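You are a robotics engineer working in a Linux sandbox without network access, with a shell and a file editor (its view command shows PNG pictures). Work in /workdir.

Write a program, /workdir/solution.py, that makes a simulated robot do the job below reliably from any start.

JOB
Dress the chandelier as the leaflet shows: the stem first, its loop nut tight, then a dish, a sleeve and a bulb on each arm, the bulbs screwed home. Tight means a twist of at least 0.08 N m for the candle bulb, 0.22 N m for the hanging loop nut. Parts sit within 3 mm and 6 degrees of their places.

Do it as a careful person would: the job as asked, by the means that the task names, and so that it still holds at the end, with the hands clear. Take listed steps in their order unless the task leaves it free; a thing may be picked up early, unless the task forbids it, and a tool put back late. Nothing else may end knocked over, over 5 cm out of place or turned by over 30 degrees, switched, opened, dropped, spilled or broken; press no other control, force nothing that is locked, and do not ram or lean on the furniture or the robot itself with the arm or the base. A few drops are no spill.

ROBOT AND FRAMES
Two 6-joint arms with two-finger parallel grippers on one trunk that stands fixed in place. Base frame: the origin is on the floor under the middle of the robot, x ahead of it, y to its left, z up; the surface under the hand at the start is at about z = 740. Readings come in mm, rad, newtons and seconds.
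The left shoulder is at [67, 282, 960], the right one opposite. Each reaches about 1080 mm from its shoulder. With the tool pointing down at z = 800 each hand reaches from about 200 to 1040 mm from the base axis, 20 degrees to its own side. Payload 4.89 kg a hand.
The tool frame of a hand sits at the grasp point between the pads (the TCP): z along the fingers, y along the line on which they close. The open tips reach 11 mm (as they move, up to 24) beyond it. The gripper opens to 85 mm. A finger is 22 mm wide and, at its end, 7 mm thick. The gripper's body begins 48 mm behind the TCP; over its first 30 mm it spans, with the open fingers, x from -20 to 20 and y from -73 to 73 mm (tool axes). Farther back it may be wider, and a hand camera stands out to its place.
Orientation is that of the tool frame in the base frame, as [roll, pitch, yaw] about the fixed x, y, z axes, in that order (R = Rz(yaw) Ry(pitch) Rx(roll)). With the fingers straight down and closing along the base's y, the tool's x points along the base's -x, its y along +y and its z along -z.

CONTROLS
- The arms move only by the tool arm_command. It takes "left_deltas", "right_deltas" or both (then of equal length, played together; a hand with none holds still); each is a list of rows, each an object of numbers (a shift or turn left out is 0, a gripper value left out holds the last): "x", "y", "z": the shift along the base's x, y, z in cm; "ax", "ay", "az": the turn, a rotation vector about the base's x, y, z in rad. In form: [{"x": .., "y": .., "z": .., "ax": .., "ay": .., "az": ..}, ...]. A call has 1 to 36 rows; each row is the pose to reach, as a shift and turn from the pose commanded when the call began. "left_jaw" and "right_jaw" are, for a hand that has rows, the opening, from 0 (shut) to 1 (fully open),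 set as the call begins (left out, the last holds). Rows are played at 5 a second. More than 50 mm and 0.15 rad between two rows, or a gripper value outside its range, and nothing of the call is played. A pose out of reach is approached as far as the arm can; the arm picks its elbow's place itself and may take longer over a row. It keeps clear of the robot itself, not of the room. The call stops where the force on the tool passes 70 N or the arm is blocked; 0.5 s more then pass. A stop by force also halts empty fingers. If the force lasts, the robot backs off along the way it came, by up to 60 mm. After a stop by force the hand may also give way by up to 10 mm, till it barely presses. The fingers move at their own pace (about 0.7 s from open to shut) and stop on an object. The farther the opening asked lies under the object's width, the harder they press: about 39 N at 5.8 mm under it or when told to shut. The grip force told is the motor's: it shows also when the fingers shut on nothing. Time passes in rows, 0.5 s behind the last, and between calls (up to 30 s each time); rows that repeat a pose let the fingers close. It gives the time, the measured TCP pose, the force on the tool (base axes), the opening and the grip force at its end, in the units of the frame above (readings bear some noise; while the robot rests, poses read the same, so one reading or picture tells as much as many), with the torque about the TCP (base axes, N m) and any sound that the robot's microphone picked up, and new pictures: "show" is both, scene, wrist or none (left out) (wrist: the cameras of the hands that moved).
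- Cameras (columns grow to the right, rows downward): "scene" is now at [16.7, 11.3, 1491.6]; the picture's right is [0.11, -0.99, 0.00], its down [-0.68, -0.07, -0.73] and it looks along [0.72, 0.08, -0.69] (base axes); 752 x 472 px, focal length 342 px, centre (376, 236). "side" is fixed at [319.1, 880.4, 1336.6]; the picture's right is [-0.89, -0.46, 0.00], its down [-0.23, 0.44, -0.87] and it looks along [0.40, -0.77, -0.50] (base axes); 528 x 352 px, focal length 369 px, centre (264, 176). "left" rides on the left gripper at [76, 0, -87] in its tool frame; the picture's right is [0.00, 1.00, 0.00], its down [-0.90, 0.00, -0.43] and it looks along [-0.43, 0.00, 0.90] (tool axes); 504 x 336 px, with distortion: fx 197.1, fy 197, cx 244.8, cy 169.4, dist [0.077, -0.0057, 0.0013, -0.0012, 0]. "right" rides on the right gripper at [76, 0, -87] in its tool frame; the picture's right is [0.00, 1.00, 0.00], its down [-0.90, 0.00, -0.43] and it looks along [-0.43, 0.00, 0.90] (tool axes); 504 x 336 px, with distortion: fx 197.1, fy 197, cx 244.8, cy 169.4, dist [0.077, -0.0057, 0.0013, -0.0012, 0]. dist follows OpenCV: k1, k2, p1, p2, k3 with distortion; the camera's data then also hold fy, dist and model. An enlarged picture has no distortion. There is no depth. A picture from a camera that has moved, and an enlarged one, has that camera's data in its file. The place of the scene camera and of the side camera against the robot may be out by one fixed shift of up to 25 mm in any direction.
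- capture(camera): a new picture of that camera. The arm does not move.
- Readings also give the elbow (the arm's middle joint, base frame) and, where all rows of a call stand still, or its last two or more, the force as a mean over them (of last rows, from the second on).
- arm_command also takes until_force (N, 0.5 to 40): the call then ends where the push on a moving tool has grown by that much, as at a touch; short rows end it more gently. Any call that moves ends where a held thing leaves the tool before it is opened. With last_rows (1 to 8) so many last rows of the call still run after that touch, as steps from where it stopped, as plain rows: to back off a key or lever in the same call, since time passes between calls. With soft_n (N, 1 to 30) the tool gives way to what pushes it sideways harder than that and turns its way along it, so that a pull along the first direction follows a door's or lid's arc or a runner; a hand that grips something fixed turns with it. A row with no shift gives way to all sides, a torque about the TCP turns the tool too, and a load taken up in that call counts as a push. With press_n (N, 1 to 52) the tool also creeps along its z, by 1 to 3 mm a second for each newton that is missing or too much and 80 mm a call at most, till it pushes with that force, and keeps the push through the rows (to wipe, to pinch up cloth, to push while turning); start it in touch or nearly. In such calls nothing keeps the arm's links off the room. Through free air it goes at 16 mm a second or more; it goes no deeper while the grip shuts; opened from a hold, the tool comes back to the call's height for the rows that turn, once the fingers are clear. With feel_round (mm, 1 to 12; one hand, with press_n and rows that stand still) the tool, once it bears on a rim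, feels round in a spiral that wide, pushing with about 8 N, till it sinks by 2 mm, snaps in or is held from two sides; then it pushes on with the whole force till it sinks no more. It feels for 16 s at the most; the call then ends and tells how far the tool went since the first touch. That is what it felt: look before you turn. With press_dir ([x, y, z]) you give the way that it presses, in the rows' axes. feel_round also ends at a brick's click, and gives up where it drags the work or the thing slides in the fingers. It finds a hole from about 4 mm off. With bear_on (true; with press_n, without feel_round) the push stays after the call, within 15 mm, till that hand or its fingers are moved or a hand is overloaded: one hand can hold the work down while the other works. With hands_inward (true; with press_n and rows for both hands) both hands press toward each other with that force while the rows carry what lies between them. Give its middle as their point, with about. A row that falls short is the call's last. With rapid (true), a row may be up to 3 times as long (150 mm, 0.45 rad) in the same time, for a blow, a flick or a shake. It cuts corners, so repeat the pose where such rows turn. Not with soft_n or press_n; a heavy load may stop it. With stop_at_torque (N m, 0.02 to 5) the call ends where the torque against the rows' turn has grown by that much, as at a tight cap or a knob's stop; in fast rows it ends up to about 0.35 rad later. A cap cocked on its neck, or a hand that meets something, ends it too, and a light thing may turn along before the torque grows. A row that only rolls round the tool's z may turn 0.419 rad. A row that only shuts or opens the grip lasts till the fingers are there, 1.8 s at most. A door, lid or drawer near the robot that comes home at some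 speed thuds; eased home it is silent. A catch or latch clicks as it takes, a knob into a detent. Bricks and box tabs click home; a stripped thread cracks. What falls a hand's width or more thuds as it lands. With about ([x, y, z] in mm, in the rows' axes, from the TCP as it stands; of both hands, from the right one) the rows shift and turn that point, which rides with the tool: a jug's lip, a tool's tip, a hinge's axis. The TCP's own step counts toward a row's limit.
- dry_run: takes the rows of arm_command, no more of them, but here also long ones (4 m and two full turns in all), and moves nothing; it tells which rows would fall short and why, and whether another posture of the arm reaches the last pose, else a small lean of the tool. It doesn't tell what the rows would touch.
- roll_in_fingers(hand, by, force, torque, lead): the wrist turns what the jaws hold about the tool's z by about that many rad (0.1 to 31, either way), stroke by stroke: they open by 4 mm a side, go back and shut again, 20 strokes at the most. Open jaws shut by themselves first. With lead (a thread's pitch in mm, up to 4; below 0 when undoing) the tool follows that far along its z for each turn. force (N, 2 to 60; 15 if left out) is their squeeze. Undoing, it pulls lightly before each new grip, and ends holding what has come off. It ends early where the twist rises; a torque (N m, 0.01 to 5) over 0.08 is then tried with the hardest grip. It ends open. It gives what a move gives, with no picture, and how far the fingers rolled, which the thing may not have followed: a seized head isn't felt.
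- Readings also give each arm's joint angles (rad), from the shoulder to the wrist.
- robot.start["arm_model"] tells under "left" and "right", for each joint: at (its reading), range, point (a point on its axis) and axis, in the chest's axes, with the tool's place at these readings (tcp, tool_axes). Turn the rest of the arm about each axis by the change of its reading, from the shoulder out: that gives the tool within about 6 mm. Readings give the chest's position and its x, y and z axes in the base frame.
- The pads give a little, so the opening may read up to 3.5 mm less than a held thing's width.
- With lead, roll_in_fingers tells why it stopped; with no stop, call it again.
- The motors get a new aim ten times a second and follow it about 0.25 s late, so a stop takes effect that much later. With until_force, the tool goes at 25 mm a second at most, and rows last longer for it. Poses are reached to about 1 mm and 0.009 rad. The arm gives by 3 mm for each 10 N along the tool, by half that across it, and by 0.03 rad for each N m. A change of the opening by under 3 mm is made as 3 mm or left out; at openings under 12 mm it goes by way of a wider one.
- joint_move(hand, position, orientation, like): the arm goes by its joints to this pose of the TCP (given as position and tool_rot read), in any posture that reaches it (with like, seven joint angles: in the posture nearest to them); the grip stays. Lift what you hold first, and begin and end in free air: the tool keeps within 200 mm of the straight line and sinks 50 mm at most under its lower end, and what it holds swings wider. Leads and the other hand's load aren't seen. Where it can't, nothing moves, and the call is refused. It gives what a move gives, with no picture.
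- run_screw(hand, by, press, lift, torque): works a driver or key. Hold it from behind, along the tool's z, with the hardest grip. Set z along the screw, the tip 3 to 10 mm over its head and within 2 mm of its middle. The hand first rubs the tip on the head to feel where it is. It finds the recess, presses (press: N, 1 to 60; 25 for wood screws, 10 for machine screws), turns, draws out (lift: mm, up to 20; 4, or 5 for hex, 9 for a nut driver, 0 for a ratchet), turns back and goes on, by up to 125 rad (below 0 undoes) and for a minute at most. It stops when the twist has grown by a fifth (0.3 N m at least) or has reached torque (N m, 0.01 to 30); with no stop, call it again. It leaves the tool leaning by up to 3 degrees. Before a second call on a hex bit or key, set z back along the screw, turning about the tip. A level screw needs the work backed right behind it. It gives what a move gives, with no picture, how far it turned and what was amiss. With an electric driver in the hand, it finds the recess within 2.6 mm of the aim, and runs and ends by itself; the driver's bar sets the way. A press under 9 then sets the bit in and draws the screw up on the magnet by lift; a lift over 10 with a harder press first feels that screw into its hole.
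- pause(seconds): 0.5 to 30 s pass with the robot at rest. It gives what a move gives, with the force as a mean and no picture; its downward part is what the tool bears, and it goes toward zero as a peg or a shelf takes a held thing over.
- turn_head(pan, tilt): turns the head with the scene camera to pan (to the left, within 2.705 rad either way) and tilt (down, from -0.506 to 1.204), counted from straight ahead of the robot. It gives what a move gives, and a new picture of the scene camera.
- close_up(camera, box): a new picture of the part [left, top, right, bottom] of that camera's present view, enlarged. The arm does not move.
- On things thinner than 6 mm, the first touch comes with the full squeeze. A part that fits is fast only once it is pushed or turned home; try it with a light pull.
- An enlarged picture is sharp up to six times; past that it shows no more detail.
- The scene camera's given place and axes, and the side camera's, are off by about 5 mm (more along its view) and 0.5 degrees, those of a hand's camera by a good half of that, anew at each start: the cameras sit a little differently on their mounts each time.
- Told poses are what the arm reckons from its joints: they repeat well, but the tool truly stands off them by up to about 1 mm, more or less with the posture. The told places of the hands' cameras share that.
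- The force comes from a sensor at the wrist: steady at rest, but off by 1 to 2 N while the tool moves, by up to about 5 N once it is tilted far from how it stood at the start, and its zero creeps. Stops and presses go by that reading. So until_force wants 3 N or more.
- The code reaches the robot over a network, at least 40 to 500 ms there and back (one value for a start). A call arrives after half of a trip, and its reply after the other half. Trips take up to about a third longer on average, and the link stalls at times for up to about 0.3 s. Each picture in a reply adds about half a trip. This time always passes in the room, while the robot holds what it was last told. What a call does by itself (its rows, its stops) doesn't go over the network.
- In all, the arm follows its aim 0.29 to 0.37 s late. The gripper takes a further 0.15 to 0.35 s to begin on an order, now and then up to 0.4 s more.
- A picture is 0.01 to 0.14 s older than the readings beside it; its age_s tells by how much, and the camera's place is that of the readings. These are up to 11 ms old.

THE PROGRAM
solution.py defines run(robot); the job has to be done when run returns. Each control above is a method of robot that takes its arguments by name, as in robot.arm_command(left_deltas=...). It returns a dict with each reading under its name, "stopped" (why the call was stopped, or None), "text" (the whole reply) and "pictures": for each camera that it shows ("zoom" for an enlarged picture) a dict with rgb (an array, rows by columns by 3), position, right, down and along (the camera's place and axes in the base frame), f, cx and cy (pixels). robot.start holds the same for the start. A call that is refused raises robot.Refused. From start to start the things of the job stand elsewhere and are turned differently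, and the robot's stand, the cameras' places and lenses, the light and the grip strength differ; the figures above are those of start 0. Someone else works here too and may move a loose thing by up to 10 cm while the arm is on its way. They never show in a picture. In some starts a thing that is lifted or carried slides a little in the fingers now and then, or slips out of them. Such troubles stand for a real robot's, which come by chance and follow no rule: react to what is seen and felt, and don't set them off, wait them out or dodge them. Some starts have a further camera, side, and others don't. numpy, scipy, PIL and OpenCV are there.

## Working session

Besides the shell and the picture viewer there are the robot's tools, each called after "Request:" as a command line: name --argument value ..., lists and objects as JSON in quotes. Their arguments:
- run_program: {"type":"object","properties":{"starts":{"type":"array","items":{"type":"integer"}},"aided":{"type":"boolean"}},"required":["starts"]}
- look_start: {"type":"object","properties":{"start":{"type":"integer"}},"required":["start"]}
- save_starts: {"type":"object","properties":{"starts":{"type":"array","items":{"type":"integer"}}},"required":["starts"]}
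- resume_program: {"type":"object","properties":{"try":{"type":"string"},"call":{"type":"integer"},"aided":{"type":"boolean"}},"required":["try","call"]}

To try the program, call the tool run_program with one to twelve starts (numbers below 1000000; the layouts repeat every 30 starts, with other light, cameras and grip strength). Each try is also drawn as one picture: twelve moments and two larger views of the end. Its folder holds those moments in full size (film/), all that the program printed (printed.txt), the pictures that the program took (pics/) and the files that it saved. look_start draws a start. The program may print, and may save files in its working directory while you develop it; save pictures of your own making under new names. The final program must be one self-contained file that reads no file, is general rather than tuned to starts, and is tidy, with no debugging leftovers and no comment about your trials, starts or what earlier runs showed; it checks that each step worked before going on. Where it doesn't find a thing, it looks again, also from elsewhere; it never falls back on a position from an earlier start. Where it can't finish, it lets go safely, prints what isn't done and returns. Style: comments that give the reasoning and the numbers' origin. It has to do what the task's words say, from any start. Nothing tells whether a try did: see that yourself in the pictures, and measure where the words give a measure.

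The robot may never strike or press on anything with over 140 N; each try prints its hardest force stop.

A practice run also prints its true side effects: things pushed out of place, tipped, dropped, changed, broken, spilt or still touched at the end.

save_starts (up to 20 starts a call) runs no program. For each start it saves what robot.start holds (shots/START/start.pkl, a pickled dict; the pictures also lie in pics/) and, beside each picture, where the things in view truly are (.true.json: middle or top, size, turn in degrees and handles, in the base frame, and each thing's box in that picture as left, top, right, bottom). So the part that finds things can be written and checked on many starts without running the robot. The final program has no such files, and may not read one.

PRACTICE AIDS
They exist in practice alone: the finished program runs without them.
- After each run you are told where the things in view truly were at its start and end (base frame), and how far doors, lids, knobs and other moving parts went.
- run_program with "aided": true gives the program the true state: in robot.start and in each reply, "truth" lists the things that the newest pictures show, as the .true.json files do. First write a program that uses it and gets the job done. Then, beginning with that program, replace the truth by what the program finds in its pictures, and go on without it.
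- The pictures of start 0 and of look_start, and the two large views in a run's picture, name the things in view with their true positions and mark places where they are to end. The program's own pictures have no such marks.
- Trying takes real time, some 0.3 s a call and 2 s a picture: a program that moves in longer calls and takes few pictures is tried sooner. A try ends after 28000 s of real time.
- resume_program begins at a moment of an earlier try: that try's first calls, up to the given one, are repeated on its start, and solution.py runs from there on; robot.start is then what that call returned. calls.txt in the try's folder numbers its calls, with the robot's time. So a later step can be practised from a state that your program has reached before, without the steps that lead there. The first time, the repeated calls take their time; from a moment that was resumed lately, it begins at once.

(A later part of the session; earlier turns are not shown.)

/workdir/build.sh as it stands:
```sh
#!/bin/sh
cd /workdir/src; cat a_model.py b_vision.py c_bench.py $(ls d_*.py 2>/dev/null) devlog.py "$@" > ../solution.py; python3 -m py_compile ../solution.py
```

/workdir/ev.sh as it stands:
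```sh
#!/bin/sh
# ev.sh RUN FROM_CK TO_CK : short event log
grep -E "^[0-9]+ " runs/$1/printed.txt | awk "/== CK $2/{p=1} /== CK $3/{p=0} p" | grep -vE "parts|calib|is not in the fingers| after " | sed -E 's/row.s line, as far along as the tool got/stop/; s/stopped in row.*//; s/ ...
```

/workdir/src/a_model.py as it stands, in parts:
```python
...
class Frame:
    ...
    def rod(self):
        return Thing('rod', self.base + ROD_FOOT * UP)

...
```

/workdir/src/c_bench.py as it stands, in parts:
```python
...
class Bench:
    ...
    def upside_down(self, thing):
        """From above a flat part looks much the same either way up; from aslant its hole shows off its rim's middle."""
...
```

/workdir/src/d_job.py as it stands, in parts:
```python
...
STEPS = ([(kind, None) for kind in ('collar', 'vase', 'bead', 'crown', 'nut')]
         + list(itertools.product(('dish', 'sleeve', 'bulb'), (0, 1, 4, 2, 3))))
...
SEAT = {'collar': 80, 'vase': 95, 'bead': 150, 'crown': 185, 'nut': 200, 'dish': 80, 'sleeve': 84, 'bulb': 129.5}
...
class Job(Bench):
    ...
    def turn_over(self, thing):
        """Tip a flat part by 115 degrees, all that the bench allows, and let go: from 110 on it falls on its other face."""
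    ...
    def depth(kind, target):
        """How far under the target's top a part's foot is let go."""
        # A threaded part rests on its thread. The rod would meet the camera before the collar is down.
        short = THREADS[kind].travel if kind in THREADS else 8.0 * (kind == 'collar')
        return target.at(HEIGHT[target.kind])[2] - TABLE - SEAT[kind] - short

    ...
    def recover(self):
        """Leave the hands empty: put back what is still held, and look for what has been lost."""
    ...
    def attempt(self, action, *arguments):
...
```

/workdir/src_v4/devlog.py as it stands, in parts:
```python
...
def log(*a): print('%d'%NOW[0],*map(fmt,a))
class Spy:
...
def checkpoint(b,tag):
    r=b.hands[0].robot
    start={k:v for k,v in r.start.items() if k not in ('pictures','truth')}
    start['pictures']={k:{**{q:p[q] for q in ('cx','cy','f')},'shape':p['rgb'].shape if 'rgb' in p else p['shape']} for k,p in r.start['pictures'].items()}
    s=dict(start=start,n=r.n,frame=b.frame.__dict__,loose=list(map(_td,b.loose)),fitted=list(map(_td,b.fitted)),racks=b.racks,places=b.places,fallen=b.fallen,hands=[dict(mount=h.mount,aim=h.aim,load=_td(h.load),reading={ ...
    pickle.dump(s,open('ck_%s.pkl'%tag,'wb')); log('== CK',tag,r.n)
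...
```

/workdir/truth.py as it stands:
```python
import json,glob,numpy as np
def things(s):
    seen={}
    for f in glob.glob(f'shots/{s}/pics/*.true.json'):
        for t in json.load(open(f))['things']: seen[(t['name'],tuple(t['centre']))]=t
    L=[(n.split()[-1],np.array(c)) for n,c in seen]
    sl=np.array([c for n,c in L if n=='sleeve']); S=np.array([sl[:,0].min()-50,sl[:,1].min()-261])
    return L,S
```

```bash
cd /workdir && cat > src/flip.py <<'E'
def run(robot):
    job=Job(Spy(robot)); job.attempt(job.measure)
    for kind in ('collar','crown','dish'):
        def flip():
            for _ in range(3):
                thing=min((t for t in job.loose if t.kind==kind),key=lambda t:t.foot[0])
                job.upside_down(thing); tilts=[]; old=job.set_down
                job.set_down=lambda p:(tilts.append(p.grip[4]-job.pick.grip[4]),old(p))[1]
                job.turn_over(thing); job.set_down=old
                if tilts and abs(tilts[0])>90: return log('FLIPPED',kind)
        try: job.attempt(flip)
        except Trouble as t: log('FAILED',kind,t)
    for i in (0,3,5,6,7,8,9):
        kind,arm=STEPS[i]; checkpoint(job,'%02d'%i)
        if i==3:
            SEAT['crown']=95
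            job.depth=lambda kind,target: 60. if kind=='crown' else Job.depth(kind,target)
            job.attempt(job.take,kind,job.frame.rod()); job.recover(); continue
        try: job.attempt(job.step,kind,arm)
        except Trouble as t: log('FAILED',kind,t)
    print('.'*2200)
E
./build.sh flip.py && python3 mock.py -c 0 14 | cut -c1-200
```

```text
0 TROUBLE no collar was found []
0 TROUBLE no collar was found []
0 TROUBLE no collar was found []
0 TROUBLE no collar was found []
0 TROUBLE no collar was found []
0 TROUBLE no collar was found []
0 TROUBLE no crown was found []
0 TROUBLE no crown was found []
0 TROUBLE no crown was found []
0 TROUBLE no crown was found []
0 TROUBLE no crown was found []
0 TROUBLE no crown was found []
    0 0 -20.9 right [ 755. -122.  761.  -30.   60.] <genexpr> grasp
0 sim 796 s, cpu 12 s, calls 313, pics 168, on frame 0
14 move out [crown[ 930. -125.  740.] s0.80] [-99.00, 12.00, -99.00, -99.00, -31.14, 11.59, -99.00, 6.66, -18.84, -2.15, -30.91, -2.36, -15.78, -5.78]
14 TROUBLE no collar was found []
14 TROUBLE no collar was found []
14 TROUBLE no collar was found []
14 TROUBLE no collar was found []
14 TROUBLE no collar was found []
14 TROUBLE no collar was found []
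14 TROUBLE no crown was found []
14 TROUBLE no crown was found []
14 TROUBLE no crown was found []
14 TROUBLE no crown was found []
14 TROUBLE no crown was found []
14 TROUBLE no crown was found []
    14 0 -10.2 right [713. -93. 786. 110.  15.] set_down <lambda>
14 sim 836 s, cpu 18 s, calls 323, pics 171, on frame 0Traceback (most recent call last):
  File "/workdir/mock.py", line 92, in one
    try: G['run'](robot)
         ~~~~~~~~^^^^^^^
  File "solution.py", line 1486, in run
    job.attempt(job.take,kind,job.frame.rod()); job.recover(); continue
    ~~~~~~~~~~~^^^^^^^^^^^^^^^^^^^^^^^^^^^^^^^
  File "solution.py", line 1394, in attempt
    return action(*arguments)
  File "solution.py", line 1080, in take
    raise Trouble(f'no {kind} was found')
sol.Trouble: no crown was found
Traceback (most recent call last):
  File "/workdir/mock.py", line 92, in one
    try: G['run'](robot)
         ~~~~~~~~^^^^^^^
  File "solution.py", line 1486, in run
    job.attempt(job.take,kind,job.frame.rod()); job.recover(); continue
    ~~~~~~~~~~~^^^^^^^^^^^^^^^^^^^^^^^^^^^^^^^
  File "solution.py", line 1394, in attempt
    return action(*arguments)
  File "solution.py", line 1080, in take
    raise Trouble(f'no {kind} was found')
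sol.Trouble: no crown was found
```

```bash
cd /workdir && sed -i "/SEAT\['crown'\]=95/d; /job.depth=lambda/d" src/flip.py && sed -i "s/            job.attempt(job.take,kind,job.frame.rod()); job.recover(); continue/            try: job.attempt(job.take,kind,job.frame.rod()); job.recover()\n            except Trouble as t: log('FAILED',kind,t)\n            continue/" src/flip.py && ./build.sh flip.py
```

```text
(no output)
```

Request:
run_program --starts '[2,6,8,11]' --aided true

```text
start 2: the program crashed; ended at 156 s after 43 calls; force stops 0; side effects: none; picture: runs/020_start2/film.png
truly, at the start (base frame, mm): blue drip dish middle [722.0, 208.0, 748.0], turned -66.0 degrees; candle sleeve middle [890.0, 419.0, 778.0], turned -90.0 degrees; blue drip dish middle [709.0, 337.0, 748.0], turned -108.0 degrees; candle sleeve middle [890.0, 355.0, 778.0], turned -90.0 degrees; blue drip dish middle [817.0, 478.0, 748.0], turned -62.0 degrees; candle sleeve middle [890.0, 291.0, 778.0], turned -90.0 degrees; blue drip dish middle [820.0, 183.0, 748.0], turned -69.0 degrees; candle sleeve middle [950.0, 387.0, 778.0], turned -90.0 degrees; blue drip dish middle [821.0, 371.0, 748.0], turned -91.0 degrees; candle sleeve middle [950.0, 323.0, 778.0], turned -90.0 degrees; brass collar middle [836.0, -101.0, 747.0], turned -79.0 degrees; blue pottery vase middle [732.0, -269.0, 767.0], turned -93.0 degrees; white china bead middle [790.0, -375.0, 757.0], turned -113.0 degrees; brass crown middle [816.0, -221.0, 748.0], turned -92.0 degrees; candle bulb middle [890.0, -231.0, 791.0], turned -90.0 degrees; candle bulb middle [890.0, -295.0, 791.0], turned -90.0 degrees
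truly, at the end (base frame, mm): blue drip dish middle [722.0, 208.0, 748.0], turned -66.0 degrees; candle sleeve middle [890.0, 419.0, 778.0], turned -90.0 degrees; blue drip dish middle [709.0, 337.0, 748.0], turned -108.0 degrees; candle sleeve middle [890.0, 355.0, 778.0], turned -90.0 degrees; blue drip dish middle [817.0, 478.0, 748.0], turned -62.0 degrees; candle sleeve middle [890.0, 291.0, 778.0], turned -90.0 degrees; blue drip dish middle [820.0, 183.0, 748.0], turned -69.0 degrees; candle sleeve middle [950.0, 387.0, 778.0], turned -90.0 degrees; blue drip dish middle [821.0, 371.0, 748.0], turned -91.0 degrees; candle sleeve middle [950.0, 323.0, 778.0], turned -90.0 degrees; brass collar middle [824.0, -223.0, 763.0], turned 76.0 degrees; blue pottery vase middle [732.0, -269.0, 767.0], turned -93.0 degrees; white china bead middle [790.0, -375.0, 757.0], turned -113.0 degrees; brass crown middle [815.0, -221.0, 748.0], turned -92.0 degrees; candle bulb middle [890.0, -231.0, 791.0], turned -90.0 degrees; candle bulb middle [890.0, -295.0, 791.0], turned -90.0 degrees
44 calib [839.8  30.  740. ] -0.23 [[ 0.3  1.5  0.7 -0.2 -0.   0.2], [ 1.8  0.8 -6.   0.2 -0.1 -0.1]] 29 rms 0.22
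44 parts [crown[ 813.9 -221.7  739.3] s0.91, bead[ 789.4 -375.6  740.1] s0.87, bulb[ 948.5 -328.6  744.1] s0.83, bulb[ 888.4 -360.2  744.3] s0.82, bulb[ 889.2 -232.8  744.1] s0.81, bulb[ 888.8 -296.6  744.2] s0.77, bulb[ 949.  -264.8  743.8] s0.75, vase[ 731.3 -269.3  739.7] s0.74, collar[ 834.4 -100.8  739.9] s0.74, nut[ 812.  -303.3  739.6] s0.67 ring137,0, dish[817.5 477.8 739.8] s0.67, dish[821.3 371.  739.7] s0.66, dish[708.2 337.1 740.4] s0.65, dish[721.8 207.5 740.6] s0.61, dish[818.3 182.  740.3] s0.59, sleeve[889.6 353.1 748. ] s0.55, sleeve[893.2 292.3 748. ] s0.52, sleeve[890.4 417.1 748. ] s0.47, sleeve[949.1 320.9 748.2] s0.45, sleeve[949.5 385.  748. ] s0.43]
68 way up 9 collar[ 834.4 -100.8  739.9] s0.74 [60. 50.] 0.99 0.55
68 turn over 11.10 [ 825.8 -108.   761.8 -320.    60. ] [ 813.9 -221.7  773.4 -210.   -55. ]
68 plan collar[ 834.4 -100.8  739.9] s0.74 left [-320.   60.] [-23.  -19.3] 11.10
98 shut 10 collar[ 836.4 -101.3  739.8] s0.78 [-0.2 -0.1 -0.2] w 43.50 41.3
113 set down collar[ 835.7 -233.9  776.7] s0.00 brg150 slope-25 [0.5 0.1 4.3]
130 inspect 11 [bulb[ 889.  -295.   744.2] s0.95, bulb[ 889.3 -231.2  744.3] s0.94, bulb[ 948.8 -263.3  744.2] s0.90, bulb[ 888.7 -358.8  744. ] s0.89, bulb[ 948.5 -327.   744.1] s0.88, nut[ 813.5 -300.7  740. ] s0.58 ring121,0]
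141 seek 12 []
145 seek 13 []
154 seek 14 [collar[ 828.6 -242.6  740.1] s0.43]
154 FLIPPED collar
Traceback (most recent call last):
  File "solution.py", line 1479, in run
    try: job.attempt(flip)
         ~~~~~~~~~~~^^^^^^
  File "solution.py", line 1394, in attempt
    return action(*arguments)
  File "solution.py", line 1474, in flip
    thing=min((t for t in job.loose if t.kind==kind),key=lambda t:t.foot[0])
ValueError: min() iterable argument is empty

start 6: the program ran to its end; ended at 18206 s after 6273 calls; force stops 0; side effects: none; picture: runs/020_start6/film.png
truly, at the start (base frame, mm): blue drip dish middle [828.0, 166.0, 748.0], turned -121.0 degrees; candle sleeve middle [890.0, 419.0, 778.0], turned -90.0 degrees; blue drip dish middle [704.0, 289.0, 748.0], turned -106.0 degrees; candle sleeve middle [890.0, 355.0, 778.0], turned -90.0 degrees; blue drip dish middle [829.0, 492.0, 748.0], turned -80.0 degrees; candle sleeve middle [890.0, 291.0, 778.0], turned -90.0 degrees; blue drip dish middle [718.0, 188.0, 748.0], turned -103.0 degrees; candle sleeve middle [950.0, 387.0, 778.0], turned -90.0 degrees; blue drip dish middle [801.0, 408.0, 748.0], turned -91.0 degrees; candle sleeve middle [950.0, 323.0, 778.0], turned -90.0 degrees; brass collar middle [822.0, -248.0, 747.0], turned -89.0 degrees; blue pottery vase middle [723.0, -272.0, 767.0], turned -71.0 degrees; white china bead middle [732.0, -401.0, 757.0], turned -98.0 degrees; brass crown middle [921.0, -115.0, 748.0], turned -108.0 degrees; candle bulb middle [890.0, -231.0, 791.0], turned -90.0 degrees; candle bulb middle [890.0, -295.0, 791.0], turned -90.0 degrees
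truly, at the end (base frame, mm): blue drip dish middle [832.0, 167.0, 748.0], turned -120.0 degrees; candle sleeve middle [890.0, 419.0, 778.0], turned -90.0 degrees; blue drip dish middle [694.0, 282.0, 748.0], turned 142.0 degrees; candle sleeve middle [890.0, 355.0, 778.0], turned -90.0 degrees; blue drip dish middle [829.0, 492.0, 748.0], turned -80.0 degrees; candle sleeve middle [890.0, 291.0, 778.0], turned -90.0 degrees; blue drip dish middle [718.0, 188.0, 748.0], turned -103.0 degrees; candle sleeve middle [950.0, 387.0, 778.0], turned -90.0 degrees; blue drip dish middle [801.0, 408.0, 748.0], turned -91.0 degrees; candle sleeve middle [950.0, 323.0, 778.0], turned -90.0 degrees; brass collar middle [840.0, 29.0, 828.0], turned -3.0 degrees; blue pottery vase middle [723.0, -272.0, 767.0], turned -71.0 degrees; white china bead middle [732.0, -401.0, 757.0], turned -98.0 degrees; brass crown middle [834.0, 165.0, 760.0], turned 139.0 degrees; candle bulb middle [890.0, -231.0, 791.0], turned -90.0 degrees; candle bulb middle [890.0, -295.0, 791.0], turned -90.0 degrees
sh[716.7 187.9 740. ] s0.70, dish[695.  281.3 740.6] s0.52]
18188 seek 2388 []
18198 seek 2389 [dish[716.8 188.4 740.1] s0.72, dish[800.8 407.2 739.7] s0.66, dish[829.4 491.4 739.8] s0.66]
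18205 seek 2390 []
18205 TROUBLE the dish could not be taken []
18205 FAILED dish the dish could not be taken
........................................................................................................................................................................................................................................................................................................................................................................................................................................................................................................................................................................................................................................................................................................................................................................................................................................................................................................................................................................................................................................................................................................................................................................................................................................................................................................................................................................................................................................................................................................................................................................................................................................................................................................................................................................................................................................................................................................................................................................................................................................................................................................................................................................................................................................................................................

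start 8: the program ran to its end; ended at 108 s after 31 calls; force stops 0; side effects: ch collar is still touched; picture: runs/020_start8/film.png
truly, at the start (base frame, mm): blue drip dish middle [734.0, 187.0, 748.0], turned -81.0 degrees; candle sleeve middle [890.0, 419.0, 778.0], turned -90.0 degrees; blue drip dish middle [721.0, 273.0, 748.0], turned -75.0 degrees; candle sleeve middle [890.0, 355.0, 778.0], turned -90.0 degrees; blue drip dish middle [705.0, 380.0, 748.0], turned -109.0 degrees; candle sleeve middle [890.0, 291.0, 778.0], turned -90.0 degrees; blue drip dish middle [874.0, 216.0, 748.0], turned -102.0 degrees; candle sleeve middle [950.0, 387.0, 778.0], turned -90.0 degrees; blue drip dish middle [818.0, 299.0, 748.0], turned -92.0 degrees; candle sleeve middle [950.0, 323.0, 778.0], turned -90.0 degrees; brass collar middle [705.0, -161.0, 747.0], turned -108.0 degrees; blue pottery vase middle [732.0, -274.0, 767.0], turned -93.0 degrees; white china bead middle [815.0, -416.0, 757.0], turned -82.0 degrees; brass crown middle [786.0, -155.0, 748.0], turned -72.0 degrees; candle bulb middle [890.0, -231.0, 791.0], turned -90.0 degrees; candle bulb middle [890.0, -295.0, 791.0], turned -90.0 degrees
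truly, at the end (base frame, mm): blue drip dish middle [734.0, 187.0, 748.0], turned -81.0 degrees; candle sleeve middle [890.0, 419.0, 778.0], turned -90.0 degrees; blue drip dish middle [721.0, 273.0, 748.0], turned -75.0 degrees; candle sleeve middle [890.0, 355.0, 778.0], turned -90.0 degrees; blue drip dish middle [705.0, 380.0, 748.0], turned -109.0 degrees; candle sleeve middle [890.0, 291.0, 778.0], turned -90.0 degrees; blue drip dish middle [874.0, 216.0, 748.0], turned -102.0 degrees; candle sleeve middle [950.0, 387.0, 778.0], turned -90.0 degrees; blue drip dish middle [818.0, 299.0, 748.0], turned -92.0 degrees; candle sleeve middle [950.0, 323.0, 778.0], turned -90.0 degrees; brass collar middle [663.0, -126.0, 861.0], turned -79.0 degrees; blue pottery vase middle [732.0, -274.0, 767.0], turned -93.0 degrees; white china bead middle [815.0, -416.0, 757.0], turned -82.0 degrees; brass crown middle [786.0, -155.0, 748.0], turned -72.0 degrees; candle bulb middle [890.0, -231.0, 791.0], turned -90.0 degrees; candle bulb middle [890.0, -295.0, 791.0], turned -90.0 degrees
and [[[ 663.6 -133.2  876.9 -272.4   37.5], 42.00, None]]
107 TROUBLE no clear way for the left hand [[[ 663.6 -133.2  876.9 -272.4   37.5], 42.00, None]]
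107 TROUBLE no clear way for the left hand [[[ 663.6 -133.2  876.9 -272.4   37.5], 42.00, None]]
107 FAILED dish no clear way for the left hand
........................................................................................................................................................................................................................................................................................................................................................................................................................................................................................................................................................................................................................................................................................................................................................................................................................................................................................................................................................................................................................................................................................................................................................................................................................................................................................................................................................................................................................................................................................................................................................................................................................................................................................................................................................................................................................................................................................................................................................................................................................................................................................................................................................................................................................................................................................

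start 11: the program crashed; ended at 314 s after 89 calls; force stops 0; side effects: none; picture: runs/020_start11/film.png
truly, at the start (base frame, mm): blue drip dish middle [788.0, 210.0, 748.0], turned -80.0 degrees; candle sleeve middle [890.0, 419.0, 778.0], turned -90.0 degrees; blue drip dish middle [696.0, 267.0, 748.0], turned -97.0 degrees; candle sleeve middle [890.0, 355.0, 778.0], turned -90.0 degrees; blue drip dish middle [692.0, 435.0, 748.0], turned -86.0 degrees; candle sleeve middle [890.0, 291.0, 778.0], turned -90.0 degrees; blue drip dish middle [882.0, 186.0, 748.0], turned -89.0 degrees; candle sleeve middle [950.0, 387.0, 778.0], turned -90.0 degrees; blue drip dish middle [782.0, 379.0, 748.0], turned -89.0 degrees; candle sleeve middle [950.0, 323.0, 778.0], turned -90.0 degrees; brass collar middle [799.0, -178.0, 747.0], turned -68.0 degrees; blue pottery vase middle [693.0, -276.0, 767.0], turned -89.0 degrees; white china bead middle [738.0, -393.0, 757.0], turned -104.0 degrees; brass crown middle [798.0, -274.0, 748.0], turned -73.0 degrees; candle bulb middle [890.0, -231.0, 791.0], turned -90.0 degrees; candle bulb middle [890.0, -295.0, 791.0], turned -90.0 degrees
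truly, at the end (base frame, mm): blue drip dish middle [788.0, 210.0, 748.0], turned -80.0 degrees; candle sleeve middle [890.0, 419.0, 778.0], turned -90.0 degrees; blue drip dish middle [696.0, 267.0, 748.0], turned -97.0 degrees; candle sleeve middle [890.0, 355.0, 778.0], turned -90.0 degrees; blue drip dish middle [692.0, 435.0, 748.0], turned -86.0 degrees; candle sleeve middle [890.0, 291.0, 778.0], turned -90.0 degrees; blue drip dish middle [882.0, 186.0, 748.0], turned -89.0 degrees; candle sleeve middle [950.0, 387.0, 778.0], turned -90.0 degrees; blue drip dish middle [782.0, 379.0, 748.0], turned -89.0 degrees; candle sleeve middle [950.0, 323.0, 778.0], turned -90.0 degrees; brass collar middle [798.0, -175.0, 748.0], turned 72.0 degrees; blue pottery vase middle [693.0, -276.0, 767.0], turned -89.0 degrees; white china bead middle [738.0, -393.0, 757.0], turned -104.0 degrees; brass crown middle [845.0, -341.0, 755.0], turned -131.0 degrees; candle bulb middle [890.0, -231.0, 791.0], turned -90.0 degrees; candle bulb middle [890.0, -295.0, 791.0], turned -90.0 degrees
  772.8] s0.00 brg-169 slope-24 [ 0.4 -0.2  0.2]
124 inspect 11 [bulb[ 949.  -263.9  744.1] s0.88, crown[ 797.2 -275.4  739.6] s0.83, collar[ 797.9 -176.   740.8] s0.47]
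124 FLIPPED collar
131 way up 12 crown[ 797.2 -275.4  739.6] s0.83 [60. 50.] 0.82 0.68
131 turn over -2.23 [ 797.9 -267.9  760.9  265.    60. ] None
131 move out [crown[ 797.2 -275.4  739.6] s0.83] [-99.00, 12.00, -99.00, 12.00, 9.23, 12.00, -99.00, 12.00, 4.99, 12.00, 12.00, 12.00, 1.42, 3.09]
131 plan crown[ 797.2 -275.4  739.6] s0.83 right [50. 15.] [0. 0.] 12.00
148 shut 13 crown[ 797.6 -274.6  739.9] s0.85 [-0.1 -0.2  0.6] w 55.90 23.0
156 set down crown[ 807.9 -358.4  788.9] s0.00 [ 0.6  0.  49.2]
164 inspect 14 [bulb[ 889.4 -360.1  744.1] s0.94, bulb[ 889.5 -296.5  744.5] s0.93, bulb[ 949.  -328.5  744.2] s0.87, bulb[ 889.6 -233.1  744.4] s0.86, bead[ 737.9 -393.7  740.3] s0.84, bulb[ 949.5 -264.6  744. ] s0.83, nut[ 809.5 -361.   739.8] s0.71 ring137,0, crown[ 801.7 -292.3  740.1] s0.63, collar[ 798.3 -176.6  740.2] s0.40]
179 way up 15 crown[ 801.7 -292.3  740.1] s0.63 [300.  50.] 0.51 0.57
179 turn over -1.34 [ 798.6 -285.7  761.1  -65.    60. ] None
179 move out [crown[ 801.7 -292.3  740.1] s0.63] [-99.00, 12.00, -99.00, 12.00, 1.52, 12.00, -99.00, 12.00, 1.11, 12.00, 5.79, 12.00, 2.25, 7.50]
179 plan crown[ 801.7 -292.3  740.1] s0.63 right [70. 15.] [0. 0.] 12.00
199 shut 16 crown[ 801.6 -291.2  740.1] s0.71 [-0.3  0.1 -0.2] w 54.10 24.4
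206 set down crown[ 812.6 -358.3  790.8] s0.00 [ 0.3  0.1 50.7]
211 inspect 17 [bulb[ 890.1 -296.1  744.4] s0.93, bulb[ 889.8 -360.   744.1] s0.93, bulb[ 949.5 -328.2  744.1] s0.86, bead[ 738.1 -393.6  740.4] s0.86, bulb[ 889.9 -232.9  744.5] s0.85, bulb[ 949.8 -264.4  744.2] s0.84, nut[ 808.8 -361.6  739.8] s0.59 ring135,0]
222 seek 18 []
226 seek 19 []
237 seek 20 []
249 seek 21 []
262 seek 22 []
271 seek 23 []
283 seek 24 []
294 seek 25 []
305 seek 26 []
313 seek 27 []
Traceback (most recent call last):
  File "solution.py", line 1479, in run
    try: job.attempt(flip)
         ~~~~~~~~~~~^^^^^^
  File "solution.py", line 1394, in attempt
    return action(*arguments)
  File "solution.py", line 1474, in flip
    thing=min((t for t in job.loose if t.kind==kind),key=lambda t:t.foot[0])
ValueError: min() iterable argument is empty
```

```bash
cd /workdir; ./ev.sh 020_start8 xx yy >/dev/null; grep -E "^[0-9]+ " runs/020_start8/printed.txt | sed -E 's/ +/ /g' | cut -c1-330 | sed -n 3,10p; echo; grep -E "^[0-9]+ " runs/020_start6/printed.txt | grep -vE " seek | parts " | sed -E 's/ +/ /g; s/\[ /[/g' | awk '/inspect/{printf "%s %s %s:",$1,$2,$3; s=$0; while(match(s,"(collar|crown|dish)\\[[^]]*\\] s[0-9.]*")){printf " %s",substr(s,RSTART,RLENGTH); s=substr(s,RSTART+RLENGTH)}; print ""; next} {print}' | cut -c1-150 | sed -n 2,62p
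```

```text
70 way up 9 collar[ 704.5 -162.2 739.9] s0.75 [60. 50.] 0.96 0.54
70 turn over 12.00 [ 695.3 -168.6 761.8 -325. 60. ] [ 704.5 -162.2 773.4 -130. -55. ]
70 plan collar[ 704.5 -162.2 739.9] s0.75 left [-325. 60.] [0. 0.] 12.00
101 shut 10 collar[ 705.6 -161.1 739.9] s0.85 [-0.2 -0.3 0.1] w 42.00 44.1
107 TROUBLE the robot refused a move: row 1 steps farther than a row can; nothing moved [[[ 663.6 -133.2 876.9 -272.4 37.5], 42.00, None]]
107 TROUBLE no clear way for the left hand [[[ 663.6 -133.2 876.9 -272.4 37.5], 42.00, None]]
107 TROUBLE no clear way for the left hand [[[ 663.6 -133.2 876.9 -272.4 37.5], 42.00, None]]
107 TROUBLE no clear way for the left hand [[[ 663.6 -133.2 876.9 -272.4 37.5], 42.00, None]]

63 way up 9 collar[821.1 -249.7 739.7] s0.90 [20. 50.] 0.98 0.54
63 turn over 1.23 [813.8 -241. 761.8 310. 60. ] [821.1 -249.7 773.4 130. -55. ]
63 plan collar[821.1 -249.7 739.7] s0.90 right [310. 60.] [0. 0.] 1.23
85 shut 10 collar[822.2 -249.4 739.9] s0.85 [-0.2 -0.3 0.5] w 41.90 31.5
99 set down collar[837.2 -268.6 772.6] s0.00 brg130 slope-24 [0.1 0.2 -0.2]
108 inspect 11: crown[920.9 -116.2 740.1] s0.77 collar[815.6 -243.8 740.8] s0.43
108 FLIPPED collar
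118 way up 12 crown[920.9 -116.2 740.1] s0.77 [60. 50.] 0.75 0.57
118 turn over -12.10 [913.7 -114.9 761. 350. 60. ] None
118 move out [crown[920.9 -116.2 740.1] s0.77] [-99.00, 10.04, -99.00, 0.86, -23.04, 11.10, -99.00, 7.24, -13.12, 3.81, -23.04, -3.33, -14.49, -10.65]
118 plan crown[920.9 -116.2 740.1] s0.77 right [100. 30.] [5.2 -29.5] 11.10
132 shut 13 crown[920.4 -114.9 740.1] s0.76 [0.2 0.1 0.4] w 54.90 31.6
151 set down crown[833.3 165.2 752.1] s0.00 [-0.4 0.6 12.5]
172 inspect 14: dish[717.3 188.5 740.1] s0.67
187 way up 16 crown[836.1 158. 740.2] s0.64 [-60. 50.] 0.29 0.47
187 turn over 11.10 [831.4 163.6 761.1 -50. 60. ] [827.7 165.6 777.7 -230. -55. ]
187 plan crown[836.1 158. 740.2] s0.64 left [-50. 60.] [-19.3 23. ] 11.10
189 not there 17 []
194 inspect 18: dish[717.4 188.5 740.3] s0.68
208 way up 20 crown[836. 157.8 740.2] s0.65 [-60. 50.] 0.31 0.47
208 turn over 11.10 [831.3 163.4 761.1 -50. 60. ] [827.7 165.6 777.7 -230. -55. ]
208 plan crown[836. 157.8 740.2] s0.65 left [-50. 60.] [-19.3 23. ] 11.10
210 not there 21 []
216 inspect 22: dish[717.2 188.5 740.2] s0.68
229 way up 24 dish[702.8 289.1 740.1] s0.69 [-20. 50.] 0.86 0.37
229 turn over 12.00 [697.1 293.1 760.9 -35. 60. ] [703.4 288.4 778.8 -110. -55. ]
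229 plan dish[702.8 289.1 740.1] s0.69 left [-35. 60.] [0. 0.] 12.00
238 shut 25 dish[703.6 289. 740.1] s0.87 [0.1 0.6 0.3] w 54.90 31.1
250 set down dish[711.4 309.4 781.1] s0.00 brg-109 slope-25 [0.4 0.1 -0. ]
259 inspect 26: dish[717.1 188.3 740. ] s0.71 dish[801.1 407.3 739.8] s0.70 dish[829.8 491.4 739.8] s0.67 dish[693.7 281.3 740.5] s0.65 crown[836.2 15
353 FLIPPED dish
353 == CK 00 105
366 way up 37 collar[816.7 -244.9 739.9] s0.07 [20. 50.] 0.39 0.66
366 turn over 2.14 [809.5 -236.3 761.8 310. 60. ] [821.1 -249.7 773.4 130. -55. ]
366 plan collar[816.7 -244.9 739.9] s0.07 right [310. 60.] [0. 0.] 2.14
389 shut 38 collar[815.5 -244.6 740.1] s0.47 [0.8 0.2 0.1] w 41.90 31.5
403 set down collar[836.6 -268.9 773.1] s0.00 brg129 slope-24 [-0.2 -0.5 0.2]
412 inspect 39: collar[814.7 -244.5 739.9] s0.61
419 way up 40 collar[814.7 -244.5 739.9] s0.61 [20. 50.] 0.99 0.55
419 plan collar[814.7 -244.5 739.9] s0.61 right [340. 35.] [0. 0.] 9.70
440 shut 41 collar[815.8 -245.1 740.2] s0.84 [-0. 0. 0.] w 41.90 31.0
453 beside 42 az 70.00 12.00 held [-0.2 0.5 0.8] [0.4 -0.1] 0.76 0.76 target [0.2 0.3] 0.70 w 41.90
461 down 125.20 of 125.00 [-0.4 0.2] [-0.9 -0.8 0.6] w 41.90 
465 after 43 [0.1 -0.3 0.4] 0.47 0.68
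465 == CK 03 133
474 way up 44 crown[836.4 154.6 740.3] s0.66 [-60. 50.] 0.35 0.46
474 turn over 11.10 [831.7 160.2 761.2 -50. 60. ] [827.7 165.6 777.7 -230. -55. ]
474 plan crown[836.4 154.6 740.3] s0.66 left [-50. 60.] [-19.3 23. ] 11.10
476 not there 45 []
481 inspect 46: dish[717.4 188.6 740.1] s0.70 crown[831.4 165.5 740.3] s0.41
486 way up 47 crown[831.4 165.5 740.3] s0.41 [-60. 50.] 0.22 0.18
486 plan crown[831.4 165.5 740.3] s0.41 left [-55. 35.] [-20.5 -14.3] 10.95
495 shut 48 crown[833. 165.8 740.1] s0.41 [-0. -0.2 -0. ] w 55.50 31.3
504 set down crown[833. 166. 740.2] s0.00 [0.1 -0. 0.1]
509 inspect 49:
515 == CK 05 154
522 way up 51 dish[695.5 281.5 740.6] s0.13 [-20. 50.] 0.25 0.75
522 turn over 12.00 [689.8 285.5 761.4 -35. 60. ] [703.4 288.4 778.8 -110. -55. ]
522 plan dish[695.5 281.5 740.6] s0.13 left [-35. 60.] [0. 0.] 12.00
524 not there 52 [dish[717.4 187.7 739.7] s0.79, dish[800.8 406.9 740.1] s0.67, dish[829.7 491.1 740. ] s0.65]
527 inspect 53: dish[801.5 407.3 740.1] s0.71 dish[717.5 188.3 740. ] s0.70 dish[830.2 491.5 740. ] s0.68 dish[694.6 281.6 739.8] s0.67 crown[839.3 15
```

```bash
cd /workdir && ls && wc -l src/*.py && cat build.sh && cat ed.py
```

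```text
__pycache__
build.sh
core0.py
e1.py
ed.py
ev.sh
exp.py
geo.py
kin.py
lab.py
mock.py
mont.py
pics
resume.sh
runs
s1.py
sheet.py
shots
show8.py
solution.py
src
src_v1
src_v2
src_v3
src_v4
start0
t1.py
t10.py
t11.py
t12.py
t13.py
t14.py
t15.py
t16.py
t17.py
t18.py
t19.py
t2.py
t20.py
t21.py
t22.py
t23.py
t24.py
t25.py
t26.py
t3.py
t4.py
t5.py
t6.py
t7.py
t8.py
t9.py
truth.py
v
  496 src/a_model.py
  242 src/b_vision.py
  204 src/c_bench.py
  477 src/d_job.py
   38 src/dev0.py
   53 src/dev1.py
   19 src/dev2.py
   26 src/dev3.py
   13 src/dev4.py
   49 src/devlog.py
   18 src/drop.py
   21 src/flip.py
    2 src/main.py
 1658 total
#!/bin/sh
cd /workdir/src; cat a_model.py b_vision.py c_bench.py $(ls d_*.py 2>/dev/null) devlog.py "$@" > ../solution.py; python3 -m py_compile ../solution.py
class F:
    def __init__(s,p): s.p='/workdir/src/'+p; s.s=open(s.p).read()
    def rep(s,a,b):
        assert s.s.count(a)==1,(a,s.s.count(a)); s.s=s.s.replace(a,b); s.save()
    def cut(s,a,b,new):
        i=s.s.index(a); j=s.s.index(b,i) if b else len(s.s); s.s=s.s[:i]+new+s.s[j:]; s.save()
    def save(s): open(s.p,'w').write(s.s)
```

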